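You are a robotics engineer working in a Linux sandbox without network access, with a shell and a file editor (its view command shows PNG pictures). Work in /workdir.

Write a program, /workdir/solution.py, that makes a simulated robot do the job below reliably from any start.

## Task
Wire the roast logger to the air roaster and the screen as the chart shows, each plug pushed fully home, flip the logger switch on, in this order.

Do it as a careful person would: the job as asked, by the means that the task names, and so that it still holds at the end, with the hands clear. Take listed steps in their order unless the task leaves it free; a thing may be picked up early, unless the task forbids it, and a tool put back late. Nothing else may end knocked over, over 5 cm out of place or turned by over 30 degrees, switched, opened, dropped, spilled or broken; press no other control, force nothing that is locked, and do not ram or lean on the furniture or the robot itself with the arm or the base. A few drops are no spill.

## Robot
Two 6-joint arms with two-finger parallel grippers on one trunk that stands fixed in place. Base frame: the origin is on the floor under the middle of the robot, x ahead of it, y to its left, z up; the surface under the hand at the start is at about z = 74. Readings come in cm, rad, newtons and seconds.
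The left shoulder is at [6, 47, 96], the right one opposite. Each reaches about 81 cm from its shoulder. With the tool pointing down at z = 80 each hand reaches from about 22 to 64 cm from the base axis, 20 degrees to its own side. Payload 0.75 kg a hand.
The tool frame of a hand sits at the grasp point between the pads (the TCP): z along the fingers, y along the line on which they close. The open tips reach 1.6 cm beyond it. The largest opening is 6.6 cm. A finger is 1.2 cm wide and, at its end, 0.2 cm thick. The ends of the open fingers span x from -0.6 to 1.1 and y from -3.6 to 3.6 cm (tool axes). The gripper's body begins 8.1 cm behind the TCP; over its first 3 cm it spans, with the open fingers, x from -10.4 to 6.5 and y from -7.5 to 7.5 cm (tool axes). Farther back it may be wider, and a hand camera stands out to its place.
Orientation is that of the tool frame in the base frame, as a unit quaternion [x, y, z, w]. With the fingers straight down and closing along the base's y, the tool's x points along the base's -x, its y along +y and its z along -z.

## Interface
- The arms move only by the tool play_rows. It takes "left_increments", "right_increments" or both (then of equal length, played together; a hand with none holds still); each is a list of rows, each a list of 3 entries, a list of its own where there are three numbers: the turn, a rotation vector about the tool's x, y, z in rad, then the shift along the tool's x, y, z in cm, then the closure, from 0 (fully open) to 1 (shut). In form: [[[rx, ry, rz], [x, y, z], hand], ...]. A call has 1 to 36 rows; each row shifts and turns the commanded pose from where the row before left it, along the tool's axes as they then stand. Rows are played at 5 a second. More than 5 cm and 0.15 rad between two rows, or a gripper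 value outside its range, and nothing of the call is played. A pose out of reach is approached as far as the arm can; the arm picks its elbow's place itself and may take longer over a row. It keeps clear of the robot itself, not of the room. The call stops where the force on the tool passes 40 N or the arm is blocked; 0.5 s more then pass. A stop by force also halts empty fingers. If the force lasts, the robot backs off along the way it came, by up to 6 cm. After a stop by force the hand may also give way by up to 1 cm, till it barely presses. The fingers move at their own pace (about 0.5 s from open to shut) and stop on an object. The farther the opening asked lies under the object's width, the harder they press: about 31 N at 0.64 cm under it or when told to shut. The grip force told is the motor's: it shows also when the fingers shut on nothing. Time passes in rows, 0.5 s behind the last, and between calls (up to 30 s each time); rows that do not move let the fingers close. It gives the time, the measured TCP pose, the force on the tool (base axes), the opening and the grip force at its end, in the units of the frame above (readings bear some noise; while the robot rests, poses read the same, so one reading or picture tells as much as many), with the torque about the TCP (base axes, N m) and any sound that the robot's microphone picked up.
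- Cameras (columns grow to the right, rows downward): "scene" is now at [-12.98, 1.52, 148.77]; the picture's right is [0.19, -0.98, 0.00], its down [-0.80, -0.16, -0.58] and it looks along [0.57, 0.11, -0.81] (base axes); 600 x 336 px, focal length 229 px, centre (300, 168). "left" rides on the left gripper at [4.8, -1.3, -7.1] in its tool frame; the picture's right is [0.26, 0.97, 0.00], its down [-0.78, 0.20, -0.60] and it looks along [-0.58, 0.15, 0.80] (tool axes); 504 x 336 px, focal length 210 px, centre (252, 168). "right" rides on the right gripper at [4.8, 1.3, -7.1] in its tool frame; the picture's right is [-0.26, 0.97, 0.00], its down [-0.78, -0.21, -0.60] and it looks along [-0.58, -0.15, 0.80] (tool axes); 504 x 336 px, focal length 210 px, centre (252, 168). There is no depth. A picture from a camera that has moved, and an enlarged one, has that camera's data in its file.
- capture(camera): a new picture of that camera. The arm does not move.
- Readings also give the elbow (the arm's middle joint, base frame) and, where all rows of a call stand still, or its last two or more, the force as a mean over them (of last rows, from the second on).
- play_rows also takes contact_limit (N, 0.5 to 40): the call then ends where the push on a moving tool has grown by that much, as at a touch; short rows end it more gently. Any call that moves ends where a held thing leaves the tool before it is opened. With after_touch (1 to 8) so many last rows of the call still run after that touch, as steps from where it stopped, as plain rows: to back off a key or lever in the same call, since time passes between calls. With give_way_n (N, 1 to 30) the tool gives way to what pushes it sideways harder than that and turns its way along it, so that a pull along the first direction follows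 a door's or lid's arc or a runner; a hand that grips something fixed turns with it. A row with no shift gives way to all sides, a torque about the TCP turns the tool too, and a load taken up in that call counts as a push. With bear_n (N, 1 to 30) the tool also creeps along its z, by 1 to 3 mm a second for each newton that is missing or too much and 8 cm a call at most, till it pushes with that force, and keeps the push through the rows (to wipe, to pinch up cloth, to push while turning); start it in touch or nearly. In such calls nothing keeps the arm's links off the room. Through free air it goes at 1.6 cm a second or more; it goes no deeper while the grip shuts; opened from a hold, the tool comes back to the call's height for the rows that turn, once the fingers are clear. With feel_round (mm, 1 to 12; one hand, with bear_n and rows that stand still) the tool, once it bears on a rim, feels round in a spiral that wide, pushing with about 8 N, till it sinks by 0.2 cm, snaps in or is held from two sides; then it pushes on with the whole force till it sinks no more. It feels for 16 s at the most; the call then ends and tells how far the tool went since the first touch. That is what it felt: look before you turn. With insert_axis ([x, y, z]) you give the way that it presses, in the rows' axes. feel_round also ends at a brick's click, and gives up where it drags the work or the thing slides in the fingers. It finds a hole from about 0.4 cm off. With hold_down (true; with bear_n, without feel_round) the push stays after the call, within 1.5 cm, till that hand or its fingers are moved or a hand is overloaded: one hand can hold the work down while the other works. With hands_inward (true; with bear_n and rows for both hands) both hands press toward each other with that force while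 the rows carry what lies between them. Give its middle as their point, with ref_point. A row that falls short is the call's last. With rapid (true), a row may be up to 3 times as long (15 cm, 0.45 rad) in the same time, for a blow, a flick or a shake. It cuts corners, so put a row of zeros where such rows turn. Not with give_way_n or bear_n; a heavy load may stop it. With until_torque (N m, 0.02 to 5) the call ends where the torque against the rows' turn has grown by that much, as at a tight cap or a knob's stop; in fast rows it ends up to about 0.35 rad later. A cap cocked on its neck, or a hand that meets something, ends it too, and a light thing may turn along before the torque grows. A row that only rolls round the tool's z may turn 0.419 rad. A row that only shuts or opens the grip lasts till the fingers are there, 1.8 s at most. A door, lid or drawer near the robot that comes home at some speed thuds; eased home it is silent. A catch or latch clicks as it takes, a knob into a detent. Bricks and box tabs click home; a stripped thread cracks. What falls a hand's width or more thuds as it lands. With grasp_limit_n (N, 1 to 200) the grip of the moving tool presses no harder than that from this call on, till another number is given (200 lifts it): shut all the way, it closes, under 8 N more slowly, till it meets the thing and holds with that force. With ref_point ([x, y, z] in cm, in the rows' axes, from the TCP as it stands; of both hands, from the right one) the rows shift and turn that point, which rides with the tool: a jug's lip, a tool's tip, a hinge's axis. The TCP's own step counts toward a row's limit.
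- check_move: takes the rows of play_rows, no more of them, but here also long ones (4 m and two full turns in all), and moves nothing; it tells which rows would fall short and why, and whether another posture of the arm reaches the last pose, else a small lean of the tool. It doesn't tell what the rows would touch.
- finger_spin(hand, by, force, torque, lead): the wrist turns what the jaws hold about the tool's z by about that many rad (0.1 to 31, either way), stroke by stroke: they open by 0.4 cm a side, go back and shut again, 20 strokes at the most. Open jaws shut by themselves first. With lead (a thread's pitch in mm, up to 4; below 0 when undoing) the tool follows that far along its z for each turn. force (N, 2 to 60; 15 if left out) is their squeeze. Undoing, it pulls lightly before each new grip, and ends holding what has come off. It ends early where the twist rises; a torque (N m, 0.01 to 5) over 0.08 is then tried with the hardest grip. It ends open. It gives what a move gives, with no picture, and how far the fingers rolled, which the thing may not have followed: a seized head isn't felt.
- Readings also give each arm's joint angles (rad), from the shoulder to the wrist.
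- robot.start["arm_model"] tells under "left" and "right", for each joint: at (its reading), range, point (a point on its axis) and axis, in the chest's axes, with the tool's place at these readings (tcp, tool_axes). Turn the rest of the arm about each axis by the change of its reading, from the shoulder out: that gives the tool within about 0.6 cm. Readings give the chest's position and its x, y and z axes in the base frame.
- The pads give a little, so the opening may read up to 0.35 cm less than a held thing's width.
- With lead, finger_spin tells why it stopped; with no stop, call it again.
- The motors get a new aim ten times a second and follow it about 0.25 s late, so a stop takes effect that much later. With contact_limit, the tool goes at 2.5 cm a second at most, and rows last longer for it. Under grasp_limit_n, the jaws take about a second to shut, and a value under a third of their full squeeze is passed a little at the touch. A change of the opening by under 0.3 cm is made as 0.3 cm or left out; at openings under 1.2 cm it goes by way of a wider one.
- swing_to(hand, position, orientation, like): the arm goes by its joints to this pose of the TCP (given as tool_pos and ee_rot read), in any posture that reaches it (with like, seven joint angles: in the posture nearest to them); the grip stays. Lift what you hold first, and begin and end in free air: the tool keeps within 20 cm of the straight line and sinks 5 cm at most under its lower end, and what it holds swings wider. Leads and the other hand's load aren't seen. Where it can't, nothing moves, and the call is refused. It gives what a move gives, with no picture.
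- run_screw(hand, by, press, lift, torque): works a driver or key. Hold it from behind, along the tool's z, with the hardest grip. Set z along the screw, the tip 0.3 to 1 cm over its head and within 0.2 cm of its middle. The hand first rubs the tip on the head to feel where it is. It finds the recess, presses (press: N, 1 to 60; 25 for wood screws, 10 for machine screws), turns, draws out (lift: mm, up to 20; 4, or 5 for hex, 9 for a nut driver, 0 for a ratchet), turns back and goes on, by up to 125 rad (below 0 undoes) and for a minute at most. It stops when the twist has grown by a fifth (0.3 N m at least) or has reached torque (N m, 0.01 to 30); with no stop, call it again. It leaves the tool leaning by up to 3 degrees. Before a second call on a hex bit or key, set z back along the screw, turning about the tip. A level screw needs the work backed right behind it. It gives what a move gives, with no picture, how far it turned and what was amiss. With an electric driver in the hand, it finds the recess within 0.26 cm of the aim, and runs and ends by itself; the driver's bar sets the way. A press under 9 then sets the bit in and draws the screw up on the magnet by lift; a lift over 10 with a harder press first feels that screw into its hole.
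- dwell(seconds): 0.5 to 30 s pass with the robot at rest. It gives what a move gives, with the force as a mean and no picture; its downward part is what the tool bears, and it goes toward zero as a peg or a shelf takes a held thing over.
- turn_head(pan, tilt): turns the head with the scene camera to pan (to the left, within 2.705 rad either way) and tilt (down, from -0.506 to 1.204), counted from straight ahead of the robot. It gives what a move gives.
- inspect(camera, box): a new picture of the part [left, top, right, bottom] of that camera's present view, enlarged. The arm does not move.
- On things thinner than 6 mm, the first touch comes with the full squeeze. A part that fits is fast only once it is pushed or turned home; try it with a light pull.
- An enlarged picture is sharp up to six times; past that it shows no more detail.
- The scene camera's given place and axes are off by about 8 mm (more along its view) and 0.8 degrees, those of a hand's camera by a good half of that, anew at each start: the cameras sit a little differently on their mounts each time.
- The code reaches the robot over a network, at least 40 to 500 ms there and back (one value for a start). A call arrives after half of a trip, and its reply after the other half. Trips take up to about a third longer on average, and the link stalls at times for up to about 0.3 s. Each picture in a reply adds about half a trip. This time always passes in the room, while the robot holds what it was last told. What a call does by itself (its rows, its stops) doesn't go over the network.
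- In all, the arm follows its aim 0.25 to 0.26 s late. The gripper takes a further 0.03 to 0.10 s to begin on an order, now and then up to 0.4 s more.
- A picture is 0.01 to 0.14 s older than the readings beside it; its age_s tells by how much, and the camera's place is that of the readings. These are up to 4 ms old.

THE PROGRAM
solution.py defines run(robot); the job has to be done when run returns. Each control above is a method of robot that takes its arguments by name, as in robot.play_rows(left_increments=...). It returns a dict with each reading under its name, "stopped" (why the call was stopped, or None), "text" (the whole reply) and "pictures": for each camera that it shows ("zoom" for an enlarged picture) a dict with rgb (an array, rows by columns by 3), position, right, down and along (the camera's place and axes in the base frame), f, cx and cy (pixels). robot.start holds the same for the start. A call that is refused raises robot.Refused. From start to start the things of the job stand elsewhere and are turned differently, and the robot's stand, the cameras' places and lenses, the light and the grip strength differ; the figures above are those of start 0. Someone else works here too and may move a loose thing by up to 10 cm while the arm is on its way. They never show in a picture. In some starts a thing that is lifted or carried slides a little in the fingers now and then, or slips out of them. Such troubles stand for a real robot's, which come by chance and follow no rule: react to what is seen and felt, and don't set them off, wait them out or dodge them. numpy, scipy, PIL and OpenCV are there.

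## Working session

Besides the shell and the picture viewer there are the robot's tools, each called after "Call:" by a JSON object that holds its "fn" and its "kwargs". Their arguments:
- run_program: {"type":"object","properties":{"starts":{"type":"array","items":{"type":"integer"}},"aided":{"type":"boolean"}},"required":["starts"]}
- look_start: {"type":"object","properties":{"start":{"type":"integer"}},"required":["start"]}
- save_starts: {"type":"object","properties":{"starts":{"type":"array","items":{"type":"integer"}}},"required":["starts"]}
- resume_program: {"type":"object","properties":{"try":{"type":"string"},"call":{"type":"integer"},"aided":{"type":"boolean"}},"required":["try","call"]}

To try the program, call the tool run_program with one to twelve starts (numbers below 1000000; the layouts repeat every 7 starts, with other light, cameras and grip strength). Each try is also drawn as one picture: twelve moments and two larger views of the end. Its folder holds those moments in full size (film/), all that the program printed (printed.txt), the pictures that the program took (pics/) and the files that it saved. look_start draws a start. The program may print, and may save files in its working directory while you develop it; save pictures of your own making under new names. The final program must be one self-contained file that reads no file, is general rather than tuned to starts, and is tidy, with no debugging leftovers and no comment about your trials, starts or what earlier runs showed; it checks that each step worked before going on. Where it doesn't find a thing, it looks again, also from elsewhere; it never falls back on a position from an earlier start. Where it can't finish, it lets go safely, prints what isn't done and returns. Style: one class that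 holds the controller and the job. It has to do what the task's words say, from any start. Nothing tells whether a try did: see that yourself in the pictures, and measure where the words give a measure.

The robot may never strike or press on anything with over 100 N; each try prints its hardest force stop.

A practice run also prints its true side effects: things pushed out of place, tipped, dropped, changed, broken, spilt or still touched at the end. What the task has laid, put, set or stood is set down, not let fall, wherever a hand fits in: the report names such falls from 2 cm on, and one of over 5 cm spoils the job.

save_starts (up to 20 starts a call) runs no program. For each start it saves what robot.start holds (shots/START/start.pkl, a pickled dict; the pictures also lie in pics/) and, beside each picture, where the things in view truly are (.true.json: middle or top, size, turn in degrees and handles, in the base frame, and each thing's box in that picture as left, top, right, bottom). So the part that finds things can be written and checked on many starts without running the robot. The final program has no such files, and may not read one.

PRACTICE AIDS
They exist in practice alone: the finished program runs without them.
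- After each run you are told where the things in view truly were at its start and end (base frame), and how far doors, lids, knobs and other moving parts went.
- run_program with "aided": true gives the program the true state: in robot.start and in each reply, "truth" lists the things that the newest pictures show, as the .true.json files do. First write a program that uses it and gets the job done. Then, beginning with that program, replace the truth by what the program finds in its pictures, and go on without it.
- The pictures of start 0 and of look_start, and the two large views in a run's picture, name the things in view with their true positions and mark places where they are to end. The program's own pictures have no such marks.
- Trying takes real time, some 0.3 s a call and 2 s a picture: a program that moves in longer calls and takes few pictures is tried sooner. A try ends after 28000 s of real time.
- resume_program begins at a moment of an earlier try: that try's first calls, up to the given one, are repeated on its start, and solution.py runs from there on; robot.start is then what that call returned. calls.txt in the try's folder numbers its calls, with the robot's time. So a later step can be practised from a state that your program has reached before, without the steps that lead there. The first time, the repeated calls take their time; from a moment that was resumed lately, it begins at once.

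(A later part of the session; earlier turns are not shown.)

Call:
{"fn": "run_program", "kwargs": {"starts": [62,68,69,72,73,74,75,77]}}

```text
start 62: the program ran to its end; ended at 1255 s after 635 calls; force stops 0; side effects: none; picture: runs/035_start62/film.png
truly, at the start (base frame, cm): green lead middle [29.8, 39.5, 74.3]; green plug middle [45.5, 40.6, 74.6], turned -104.0 degrees; green plug middle [43.0, 30.9, 74.6], turned -104.0 degrees; yellow lead middle [28.5, 3.1, 74.3]; yellow plug middle [43.7, 6.8, 74.6], turned -95.0 degrees; yellow plug middle [42.8, -3.1, 74.6], turned -95.0 degrees; red lead middle [31.6, 23.6, 74.3]; red plug middle [47.2, 22.3, 74.6], turned -113.0 degrees; red plug middle [43.3, 13.1, 74.6], turned -113.0 degrees; black lead middle [35.7, -15.7, 74.3]; black plug middle [45.8, -8.7, 74.7], turned -79.0 degrees; black plug middle [47.6, -18.6, 74.7], turned -79.0 degrees; blue lead middle [26.1, -21.1, 74.4]; blue plug middle [36.5, -13.2, 74.7], turned -75.0 degrees; blue plug middle [39.0, -22.9, 74.7], turned -75.0 degrees; logger switch middle [58.0, -12.3, 82.6], turned to 8.0 degrees (shut 8.0, open -8.0)
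truly, at the end (base frame, cm): green lead middle [41.5, 15.5, 76.1]; green plug middle [52.5, 34.0, 78.2], turned -90.0 degrees; green plug middle [52.5, -3.5, 78.2], turned -89.0 degrees; yellow lead middle [41.5, 10.3, 76.1]; yellow plug middle [52.5, 29.0, 78.2], turned -90.0 degrees; yellow plug middle [52.5, -8.5, 78.2], turned -89.0 degrees; red lead middle [40.0, 10.5, 75.4]; red plug middle [52.5, 24.0, 78.2], turned -91.0 degrees; red plug middle [52.5, 1.5, 78.2], turned -90.0 degrees; black lead middle [41.7, 12.6, 76.4]; black plug middle [52.6, 19.0, 78.2], turned -90.0 degrees; black plug middle [52.6, 6.5, 78.2], turned -91.0 degrees; blue lead middle [41.2, -22.1, 76.0]; blue plug middle [52.6, -13.6, 78.2], turned -88.0 degrees; blue plug middle [52.6, -30.5, 78.2], turned -90.0 degrees; logger switch middle [58.0, -12.3, 82.6], turned to -8.0 degrees (shut 8.0, open -8.0)
truly, parts that move: logger switch turns from 8 (shut) to -8 (open) degrees: 8 at the start, -8 to 8 on the way, -8 at the end
mixed at 140
the red plug slipped out of the fingers
All leads are in and the logger is on.

start 68: the program ran to its end; ended at 1116 s after 617 calls; force stops 0; side effects: none; picture: runs/035_start68/film.png
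truly, at the start (base frame, cm): green lead middle [31.4, 44.5, 74.3]; green plug middle [47.1, 45.1, 74.6], turned -106.0 degrees; green plug middle [44.3, 35.5, 74.6], turned -106.0 degrees; yellow lead middle [30.3, 7.8, 74.4]; yellow plug middle [46.3, 7.5, 74.6], turned -109.0 degrees; yellow plug middle [42.4, -1.7, 74.6], turned -111.0 degrees; red lead middle [29.0, 16.5, 74.3]; red plug middle [42.9, 24.2, 74.6], turned -78.0 degrees; red plug middle [44.3, 14.2, 74.6], turned -87.0 degrees; black lead middle [32.8, -21.6, 74.3]; black plug middle [39.6, -11.4, 74.7], turned -57.0 degrees; black plug middle [44.9, -19.8, 74.7], turned -57.0 degrees; blue lead middle [37.2, -35.4, 74.3]; blue plug middle [49.5, -30.9, 74.7], turned -92.0 degrees; blue plug middle [49.1, -40.9, 74.7], turned -92.0 degrees; logger switch middle [58.0, -12.3, 82.6], turned to 8.0 degrees (shut 8.0, open -8.0)
truly, at the end (base frame, cm): green lead middle [41.5, 15.5, 76.1]; green plug middle [52.5, 34.0, 78.2], turned -90.0 degrees; green plug middle [52.5, -3.6, 78.2], turned -89.0 degrees; yellow lead middle [41.5, 10.2, 76.1]; yellow plug middle [52.5, 29.0, 78.2], turned -91.0 degrees; yellow plug middle [52.5, -8.5, 78.2], turned -89.0 degrees; red lead middle [38.9, 14.1, 75.4]; red plug middle [52.5, 24.0, 78.2], turned -90.0 degrees; red plug middle [52.5, 1.5, 78.2], turned -90.0 degrees; black lead middle [41.7, 12.7, 76.3]; black plug middle [52.5, 19.0, 78.2], turned -90.0 degrees; black plug middle [52.6, 6.5, 78.2], turned -91.0 degrees; blue lead middle [41.2, -22.3, 76.1]; blue plug middle [52.6, -13.5, 78.2], turned -89.0 degrees; blue plug middle [52.6, -30.5, 78.2], turned -89.0 degrees; logger switch middle [58.0, -12.3, 82.6], turned to -8.0 degrees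 (shut 8.0, open -8.0)
truly, parts that move: logger switch turns from 8 (shut) to -8 (open) degrees: 8 at the start, -8 to 8 on the way, -8 at the end
the blue plug slipped out of the fingers
mixed at 178
All leads are in and the logger is on.

start 69: the program ran to its end; ended at 994 s after 604 calls; force stops 0; side effects: none; picture: runs/035_start69/film.png
truly, at the start (base frame, cm): green lead middle [29.8, 39.5, 74.3]; green plug middle [45.5, 40.6, 74.6], turned -104.0 degrees; green plug middle [43.0, 31.0, 74.6], turned -104.0 degrees; yellow lead middle [28.5, 3.1, 74.3]; yellow plug middle [43.7, 6.8, 74.6], turned -95.0 degrees; yellow plug middle [42.8, -3.1, 74.6], turned -95.0 degrees; red lead middle [31.6, 23.6, 74.3]; red plug middle [47.2, 22.4, 74.6], turned -113.0 degrees; red plug middle [43.3, 13.2, 74.6], turned -113.0 degrees; black lead middle [35.7, -15.7, 74.3]; black plug middle [45.8, -8.7, 74.7], turned -79.0 degrees; black plug middle [47.6, -18.5, 74.7], turned -79.0 degrees; blue lead middle [26.1, -21.1, 74.4]; blue plug middle [36.5, -13.2, 74.7], turned -75.0 degrees; blue plug middle [39.0, -22.9, 74.7], turned -75.0 degrees; logger switch middle [58.0, -12.3, 82.6], turned to 8.0 degrees (shut 8.0, open -8.0)
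truly, at the end (base frame, cm): green lead middle [41.5, 15.2, 76.3]; green plug middle [52.5, 34.0, 78.2], turned -91.0 degrees; green plug middle [52.5, -3.5, 78.2], turned -89.0 degrees; yellow lead middle [41.4, 10.2, 76.2]; yellow plug middle [52.5, 29.0, 78.2], turned -90.0 degrees; yellow plug middle [52.5, -8.5, 78.2], turned -90.0 degrees; red lead middle [40.1, 10.3, 75.7]; red plug middle [52.5, 24.0, 78.2], turned -91.0 degrees; red plug middle [52.5, 1.5, 78.2], turned -90.0 degrees; black lead middle [41.8, 12.8, 76.0]; black plug middle [52.6, 19.0, 78.2], turned -90.0 degrees; black plug middle [52.6, 6.5, 78.2], turned -91.0 degrees; blue lead middle [41.2, -22.0, 76.1]; blue plug middle [52.6, -13.5, 78.2], turned -89.0 degrees; blue plug middle [52.6, -30.5, 78.2], turned -90.0 degrees; logger switch middle [58.0, -12.3, 82.6], turned to -8.0 degrees (shut 8.0, open -8.0)
truly, parts that move: logger switch turns from 8 (shut) to -8 (open) degrees: 8 at the start, -8 to 8 on the way, -8 at the end
mixed at 140
All leads are in and the logger is on.

start 72: the program ran to its end; ended at 1077 s after 623 calls; force stops 0; side effects: none; picture: runs/035_start72/film.png
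truly, at the start (base frame, cm): green lead middle [30.2, 33.6, 74.3]; green plug middle [42.4, 43.5, 74.6], turned -70.0 degrees; green plug middle [45.9, 34.1, 74.6], turned -70.0 degrees; yellow lead middle [33.3, 1.0, 74.3]; yellow plug middle [46.9, 8.9, 74.6], turned -78.0 degrees; yellow plug middle [48.9, -0.9, 74.6], turned -78.0 degrees; red lead middle [33.7, 19.4, 74.3]; red plug middle [48.1, 25.5, 74.6], turned -86.0 degrees; red plug middle [48.9, 15.6, 74.6], turned -86.0 degrees; black lead middle [35.2, -10.2, 74.3]; black plug middle [46.4, -5.4, 74.7], turned -91.0 degrees; black plug middle [46.2, -15.4, 74.7], turned -91.0 degrees; blue lead middle [33.3, -26.5, 74.3]; blue plug middle [45.7, -22.6, 74.7], turned -95.0 degrees; blue plug middle [44.8, -32.6, 74.7], turned -95.0 degrees; logger switch middle [58.0, -12.3, 82.6], turned to 8.0 degrees (shut 8.0, open -8.0)
truly, at the end (base frame, cm): green lead middle [41.4, 15.4, 76.3]; green plug middle [52.4, 34.0, 78.2], turned -89.0 degrees; green plug middle [52.5, -3.5, 78.2], turned -89.0 degrees; yellow lead middle [41.5, 10.1, 76.0]; yellow plug middle [52.5, 29.0, 78.2], turned -90.0 degrees; yellow plug middle [52.5, -8.5, 78.2], turned -90.0 degrees; red lead middle [38.6, 12.9, 75.6]; red plug middle [52.5, 24.0, 78.2], turned -90.0 degrees; red plug middle [52.5, 1.5, 78.2], turned -91.0 degrees; black lead middle [41.9, 13.0, 75.9]; black plug middle [52.6, 19.0, 78.2], turned -90.0 degrees; black plug middle [52.6, 6.5, 78.2], turned -90.0 degrees; blue lead middle [41.2, -22.1, 76.0]; blue plug middle [52.6, -13.5, 78.2], turned -90.0 degrees; blue plug middle [52.6, -30.5, 78.2], turned -90.0 degrees; logger switch middle [58.0, -12.3, 82.6], turned to -8.0 degrees (shut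 8.0, open -8.0)
truly, parts that move: logger switch turns from 8 (shut) to -8 (open) degrees: 8 at the start, -8 to 8 on the way, -8 at the end
mixed at 181
All leads are in and the logger is on.

start 73: the program ran to its end; ended at 980 s after 592 calls; force stops 1, the hardest at 40 N; side effects: none; picture: runs/035_start73/film.png
truly, at the start (base frame, cm): green lead middle [29.5, 33.6, 74.3]; green plug middle [44.4, 38.6, 74.6], turned -90.0 degrees; green plug middle [44.4, 28.6, 74.6], turned -90.0 degrees; yellow lead middle [30.1, 6.2, 74.4]; yellow plug middle [45.8, 7.4, 74.6], turned -101.0 degrees; yellow plug middle [43.1, -2.3, 74.6], turned -107.0 degrees; red lead middle [34.0, 17.2, 74.4]; red plug middle [49.1, 22.9, 74.6], turned -87.0 degrees; red plug middle [48.5, 13.2, 74.6], turned -91.0 degrees; black lead middle [34.2, -8.7, 74.3]; black plug middle [46.4, -8.7, 74.7], turned -114.0 degrees; black plug middle [42.4, -17.8, 74.7], turned -114.0 degrees; blue lead middle [34.7, -26.4, 74.3]; blue plug middle [47.5, -28.9, 74.7], turned -124.0 degrees; blue plug middle [41.9, -37.2, 74.7], turned -124.0 degrees; logger switch middle [58.0, -12.3, 82.6], turned to 8.0 degrees (shut 8.0, open -8.0)
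truly, at the end (base frame, cm): green lead middle [41.4, 15.4, 76.1]; green plug middle [52.6, 34.0, 78.2], turned -90.0 degrees; green plug middle [52.5, -3.5, 78.2], turned -90.0 degrees; yellow lead middle [41.5, 10.2, 76.1]; yellow plug middle [52.6, 29.0, 78.2], turned -90.0 degrees; yellow plug middle [52.5, -8.5, 78.2], turned -90.0 degrees; red lead middle [38.7, 13.3, 75.5]; red plug middle [52.5, 24.0, 78.2], turned -91.0 degrees; red plug middle [52.5, 1.5, 78.2], turned -91.0 degrees; black lead middle [41.7, 12.6, 76.4]; black plug middle [52.6, 19.0, 78.2], turned -90.0 degrees; black plug middle [52.6, 6.5, 78.2], turned -90.0 degrees; blue lead middle [41.2, -22.2, 76.0]; blue plug middle [52.6, -13.5, 78.2], turned -89.0 degrees; blue plug middle [52.6, -30.5, 78.2], turned -90.0 degrees; logger switch middle [58.0, -12.3, 82.6], turned to -8.0 degrees (shut 8.0, open -8.0)
truly, parts that move: logger switch turns from 8 (shut) to -8 (open) degrees: 8 at the start, -8 to 8 on the way, -8 at the end
mixed at 181
All leads are in and the logger is on.

start 74: the program ran to its end; ended at 987 s after 547 calls; force stops 0; side effects: none; picture: runs/035_start74/film.png
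truly, at the start (base frame, cm): green lead middle [33.3, 39.9, 74.3]; green plug middle [48.7, 42.9, 74.6], turned -98.0 degrees; green plug middle [47.4, 32.9, 74.6], turned -98.0 degrees; yellow lead middle [31.3, -1.8, 74.3]; yellow plug middle [43.8, 7.8, 74.6], turned -71.0 degrees; yellow plug middle [47.0, -1.7, 74.6], turned -71.0 degrees; red lead middle [32.6, 22.1, 74.3]; red plug middle [47.8, 26.0, 74.6], turned -94.0 degrees; red plug middle [47.1, 16.0, 74.6], turned -94.0 degrees; black lead middle [36.2, -11.7, 74.5]; black plug middle [47.3, -7.1, 74.7], turned -91.0 degrees; black plug middle [47.4, -17.0, 74.7], turned -93.0 degrees; blue lead middle [34.3, -16.8, 74.3]; blue plug middle [46.7, -13.6, 74.7], turned -97.0 degrees; blue plug middle [45.6, -23.6, 74.7], turned -96.0 degrees; logger switch middle [58.0, -12.3, 82.6], turned to 8.0 degrees (shut 8.0, open -8.0)
truly, at the end (base frame, cm): green lead middle [41.4, 15.4, 76.1]; green plug middle [52.5, 34.0, 78.2], turned -90.0 degrees; green plug middle [52.5, -3.5, 78.2], turned -91.0 degrees; yellow lead middle [42.7, 9.3, 75.6]; yellow plug middle [52.5, 29.0, 78.2], turned -90.0 degrees; yellow plug middle [52.5, -8.5, 78.2], turned -89.0 degrees; red lead middle [38.9, 13.9, 75.3]; red plug middle [52.5, 24.0, 78.2], turned -90.0 degrees; red plug middle [52.5, 1.5, 78.2], turned -90.0 degrees; black lead middle [41.7, 13.1, 76.3]; black plug middle [52.5, 19.0, 78.2], turned -90.0 degrees; black plug middle [52.6, 6.5, 78.2], turned -91.0 degrees; blue lead middle [41.2, -22.1, 76.0]; blue plug middle [52.6, -13.5, 78.2], turned -90.0 degrees; blue plug middle [52.6, -30.5, 78.2], turned -90.0 degrees; logger switch middle [58.0, -12.3, 82.6], turned to -8.0 degrees (shut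 8.0, open -8.0)
truly, parts that move: logger switch turns from 8 (shut) to -8 (open) degrees: 8 at the start, -8 to 8 on the way, -8 at the end
mixed at 98
the right hand did not get where it was sent
All leads are in and the logger is on.

start 75: the program ran to its end; ended at 1104 s after 564 calls; force stops 0; side effects: none; picture: runs/035_start75/film.png
truly, at the start (base frame, cm): green lead middle [31.4, 44.5, 74.3]; green plug middle [47.1, 45.1, 74.6], turned -106.0 degrees; green plug middle [44.3, 35.5, 74.6], turned -106.0 degrees; yellow lead middle [30.3, 7.8, 74.4]; yellow plug middle [46.3, 7.5, 74.6], turned -109.0 degrees; yellow plug middle [42.4, -1.7, 74.6], turned -111.0 degrees; red lead middle [29.0, 16.5, 74.3]; red plug middle [42.9, 24.2, 74.6], turned -78.0 degrees; red plug middle [44.3, 14.2, 74.6], turned -87.0 degrees; black lead middle [32.8, -21.6, 74.3]; black plug middle [39.6, -11.4, 74.7], turned -57.0 degrees; black plug middle [44.9, -19.8, 74.7], turned -57.0 degrees; blue lead middle [37.2, -35.4, 74.3]; blue plug middle [49.5, -30.9, 74.7], turned -92.0 degrees; blue plug middle [49.1, -40.9, 74.7], turned -92.0 degrees; logger switch middle [58.0, -12.3, 82.6], turned to 8.0 degrees (shut 8.0, open -8.0)
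truly, at the end (base frame, cm): green lead middle [41.5, 15.5, 76.1]; green plug middle [52.5, 34.0, 78.2], turned -91.0 degrees; green plug middle [52.5, -3.5, 78.2], turned -90.0 degrees; yellow lead middle [41.5, 10.0, 76.0]; yellow plug middle [52.6, 29.0, 78.2], turned -90.0 degrees; yellow plug middle [52.5, -8.5, 78.2], turned -90.0 degrees; red lead middle [38.8, 13.6, 75.4]; red plug middle [52.5, 24.1, 78.2], turned -92.0 degrees; red plug middle [52.5, 1.5, 78.2], turned -90.0 degrees; black lead middle [41.8, 12.7, 76.3]; black plug middle [52.6, 19.0, 78.2], turned -90.0 degrees; black plug middle [52.6, 6.5, 78.2], turned -90.0 degrees; blue lead middle [41.2, -22.1, 76.0]; blue plug middle [52.6, -13.6, 78.2], turned -88.0 degrees; blue plug middle [52.6, -30.5, 78.2], turned -90.0 degrees; logger switch middle [58.0, -12.3, 82.6], turned to -8.0 degrees (shut 8.0, open -8.0)
truly, parts that move: logger switch turns from 8 (shut) to -8 (open) degrees: 8 at the start, -8 to 8 on the way, -8 at the end
mixed at 139
All leads are in and the logger is on.

start 77: the program ran to its end; ended at 1204 s after 686 calls; force stops 1, the hardest at 40 N; side effects: none; picture: runs/035_start77/film.png
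truly, at the start (base frame, cm): green lead middle [28.8, 42.0, 74.3]; green plug middle [43.9, 37.7, 74.6], turned -124.0 degrees; green plug middle [38.3, 29.5, 74.6], turned -124.0 degrees; yellow lead middle [33.4, 1.8, 74.3]; yellow plug middle [47.8, 8.1, 74.6], turned -85.0 degrees; yellow plug middle [48.7, -1.9, 74.6], turned -85.0 degrees; red lead middle [33.2, 22.8, 74.3]; red plug middle [49.0, 28.0, 74.6], turned -105.0 degrees; red plug middle [46.4, 18.3, 74.6], turned -105.0 degrees; black lead middle [30.0, -14.2, 74.3]; black plug middle [37.9, -4.8, 74.7], turned -64.0 degrees; black plug middle [42.2, -13.8, 74.7], turned -64.0 degrees; blue lead middle [34.3, -31.0, 74.3]; blue plug middle [47.2, -30.0, 74.7], turned -108.0 degrees; blue plug middle [44.1, -39.5, 74.7], turned -108.0 degrees; logger switch middle [58.0, -12.3, 82.6], turned to 8.0 degrees (shut 8.0, open -8.0)
truly, at the end (base frame, cm): green lead middle [42.8, 16.1, 76.5]; green plug middle [52.6, 34.0, 78.2], turned -90.0 degrees; green plug middle [52.5, -3.4, 78.2], turned -92.0 degrees; yellow lead middle [46.2, 7.5, 77.2]; yellow plug middle [52.5, 28.9, 78.2], turned -88.0 degrees; yellow plug middle [52.5, -8.6, 78.2], turned -89.0 degrees; red lead middle [39.6, 10.7, 75.3]; red plug middle [52.5, 24.0, 78.2], turned -90.0 degrees; red plug middle [52.5, 1.5, 78.2], turned -91.0 degrees; black lead middle [47.9, 5.6, 78.0]; black plug middle [52.6, 18.9, 78.2], turned -88.0 degrees; black plug middle [52.6, 6.4, 78.2], turned -88.0 degrees; blue lead middle [46.9, -15.2, 77.8]; blue plug middle [52.6, -13.4, 78.2], turned -92.0 degrees; blue plug middle [52.6, -30.5, 78.2], turned -91.0 degrees; logger switch middle [58.0, -12.3, 82.6], turned to -8.0 degrees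 (shut 8.0, open -8.0)
truly, parts that move: logger switch turns from 8 (shut) to -8 (open) degrees: 8 at the start, -8 to 8 on the way, -8 at the end
mixed at 142
the blue plug slipped out of the fingers
the fingers did not close on the blue plug alone
the left hand was stopped: stopped in row 8 (left hand): the force on the tool passed its limit at 40 N (the readings are from after the stop); the commanded pose is now the measured one
the blue plug is not where it was seen
All leads are in and the logger is on.
```

```bash
cd /workdir; ls; ls runs | tail -30; for d in runs/035*; do echo $d snaps $(grep -c 'HEARD.*snap' $d/log.txt) thuds $(grep -c 'HEARD.*thud' $d/log.txt); done; wc -l src/*
```

```text
__pycache__
base.py
build.sh
dev.py
dims.pkl
dims.py
ed.py
facestudy.py
facestudy2.py
finger.py
holds_029_start20.pkl
holds_029_start21.pkl
holds_029_start22.pkl
holds_029_start23.pkl
holds_029_start24.pkl
holds_029_start25.pkl
job.py
job_020.py
job_old.py
kin.py
lg.sh
mkhold.py
mkstate.py
mkw.py
mont.py
nud_030_start27.pkl
nud_030_start28.pkl
nud_030_start29.pkl
nud_030_start30.pkl
nud_030_start31.pkl
nud_030_start32.pkl
nud_030_start33.pkl
nud_030_start35.pkl
paths.pkl
pics
replay.py
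rg.sh
runs
shots
slides_bla.pkl
slides_yel.pkl
solution.py
src
src_017
src_020
src_022
src_029
src_030
src_032
src_033
src_035
start0
state.py
stiff.pkl
stiff14.pkl
study.pkl
study3.py
study4.py
sv.py
sv2.py
t1.py
t10.py
t10b.py
t11.py
t12.py
t13.py
t14.py
t15.py
t16.py
t17.py
t18.py
t19.py
t2.py
t20.py
t21.py
t22.py
t23.py
t24.py
t25.py
t26.py
t27.py
t28.py
t29.py
t3.py
t30.py
t31.py
t32.py
t33.py
t34.py
t35.py
t36.py
t37.py
t38.py
t39.py
t4.py
t40.py
t41.py
t42.py
t43.py
t44.py
t45.py
t5.py
t6.py
t7.py
t8.py
t9.py
v
vis.py
vw.py
w16.pkl
w18.pkl
w20_14.pkl
w20_16.pkl
w21.pkl
x_a.py
x_cls.py
x_ins.py
x_job.py
x_mix.py
x_plugs.py
x_survey.py
031_start46
031_start48
031_start50
032_start51
032_start52
032_start53
032_start54
032_start55
032_start56
032_start57
032_start58
032_start59
032_start60
033_start61
033_start62
033_start63
033_start65
033_start66
033_start67
033_start68
033_start70
034_start55
035_start62
035_start68
035_start69
035_start72
035_start73
035_start74
035_start75
035_start77
runs/035_start62 snaps 10 thuds 0
runs/035_start68 snaps 10 thuds 0
runs/035_start69 snaps 10 thuds 0
runs/035_start72 snaps 10 thuds 0
runs/035_start73 snaps 10 thuds 0
runs/035_start74 snaps 10 thuds 0
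runs/035_start75 snaps 10 thuds 0
runs/035_start77 snaps 10 thuds 0
   444 src/a_head.py
   269 src/b_arm.py
   410 src/c_survey.py
   179 src/d_plugs.py
   228 src/e_take.py
   158 src/f_insert.py
    43 src/g_switch.py
   154 src/h_job.py
     3 src/y_note.py
  1888 total
```

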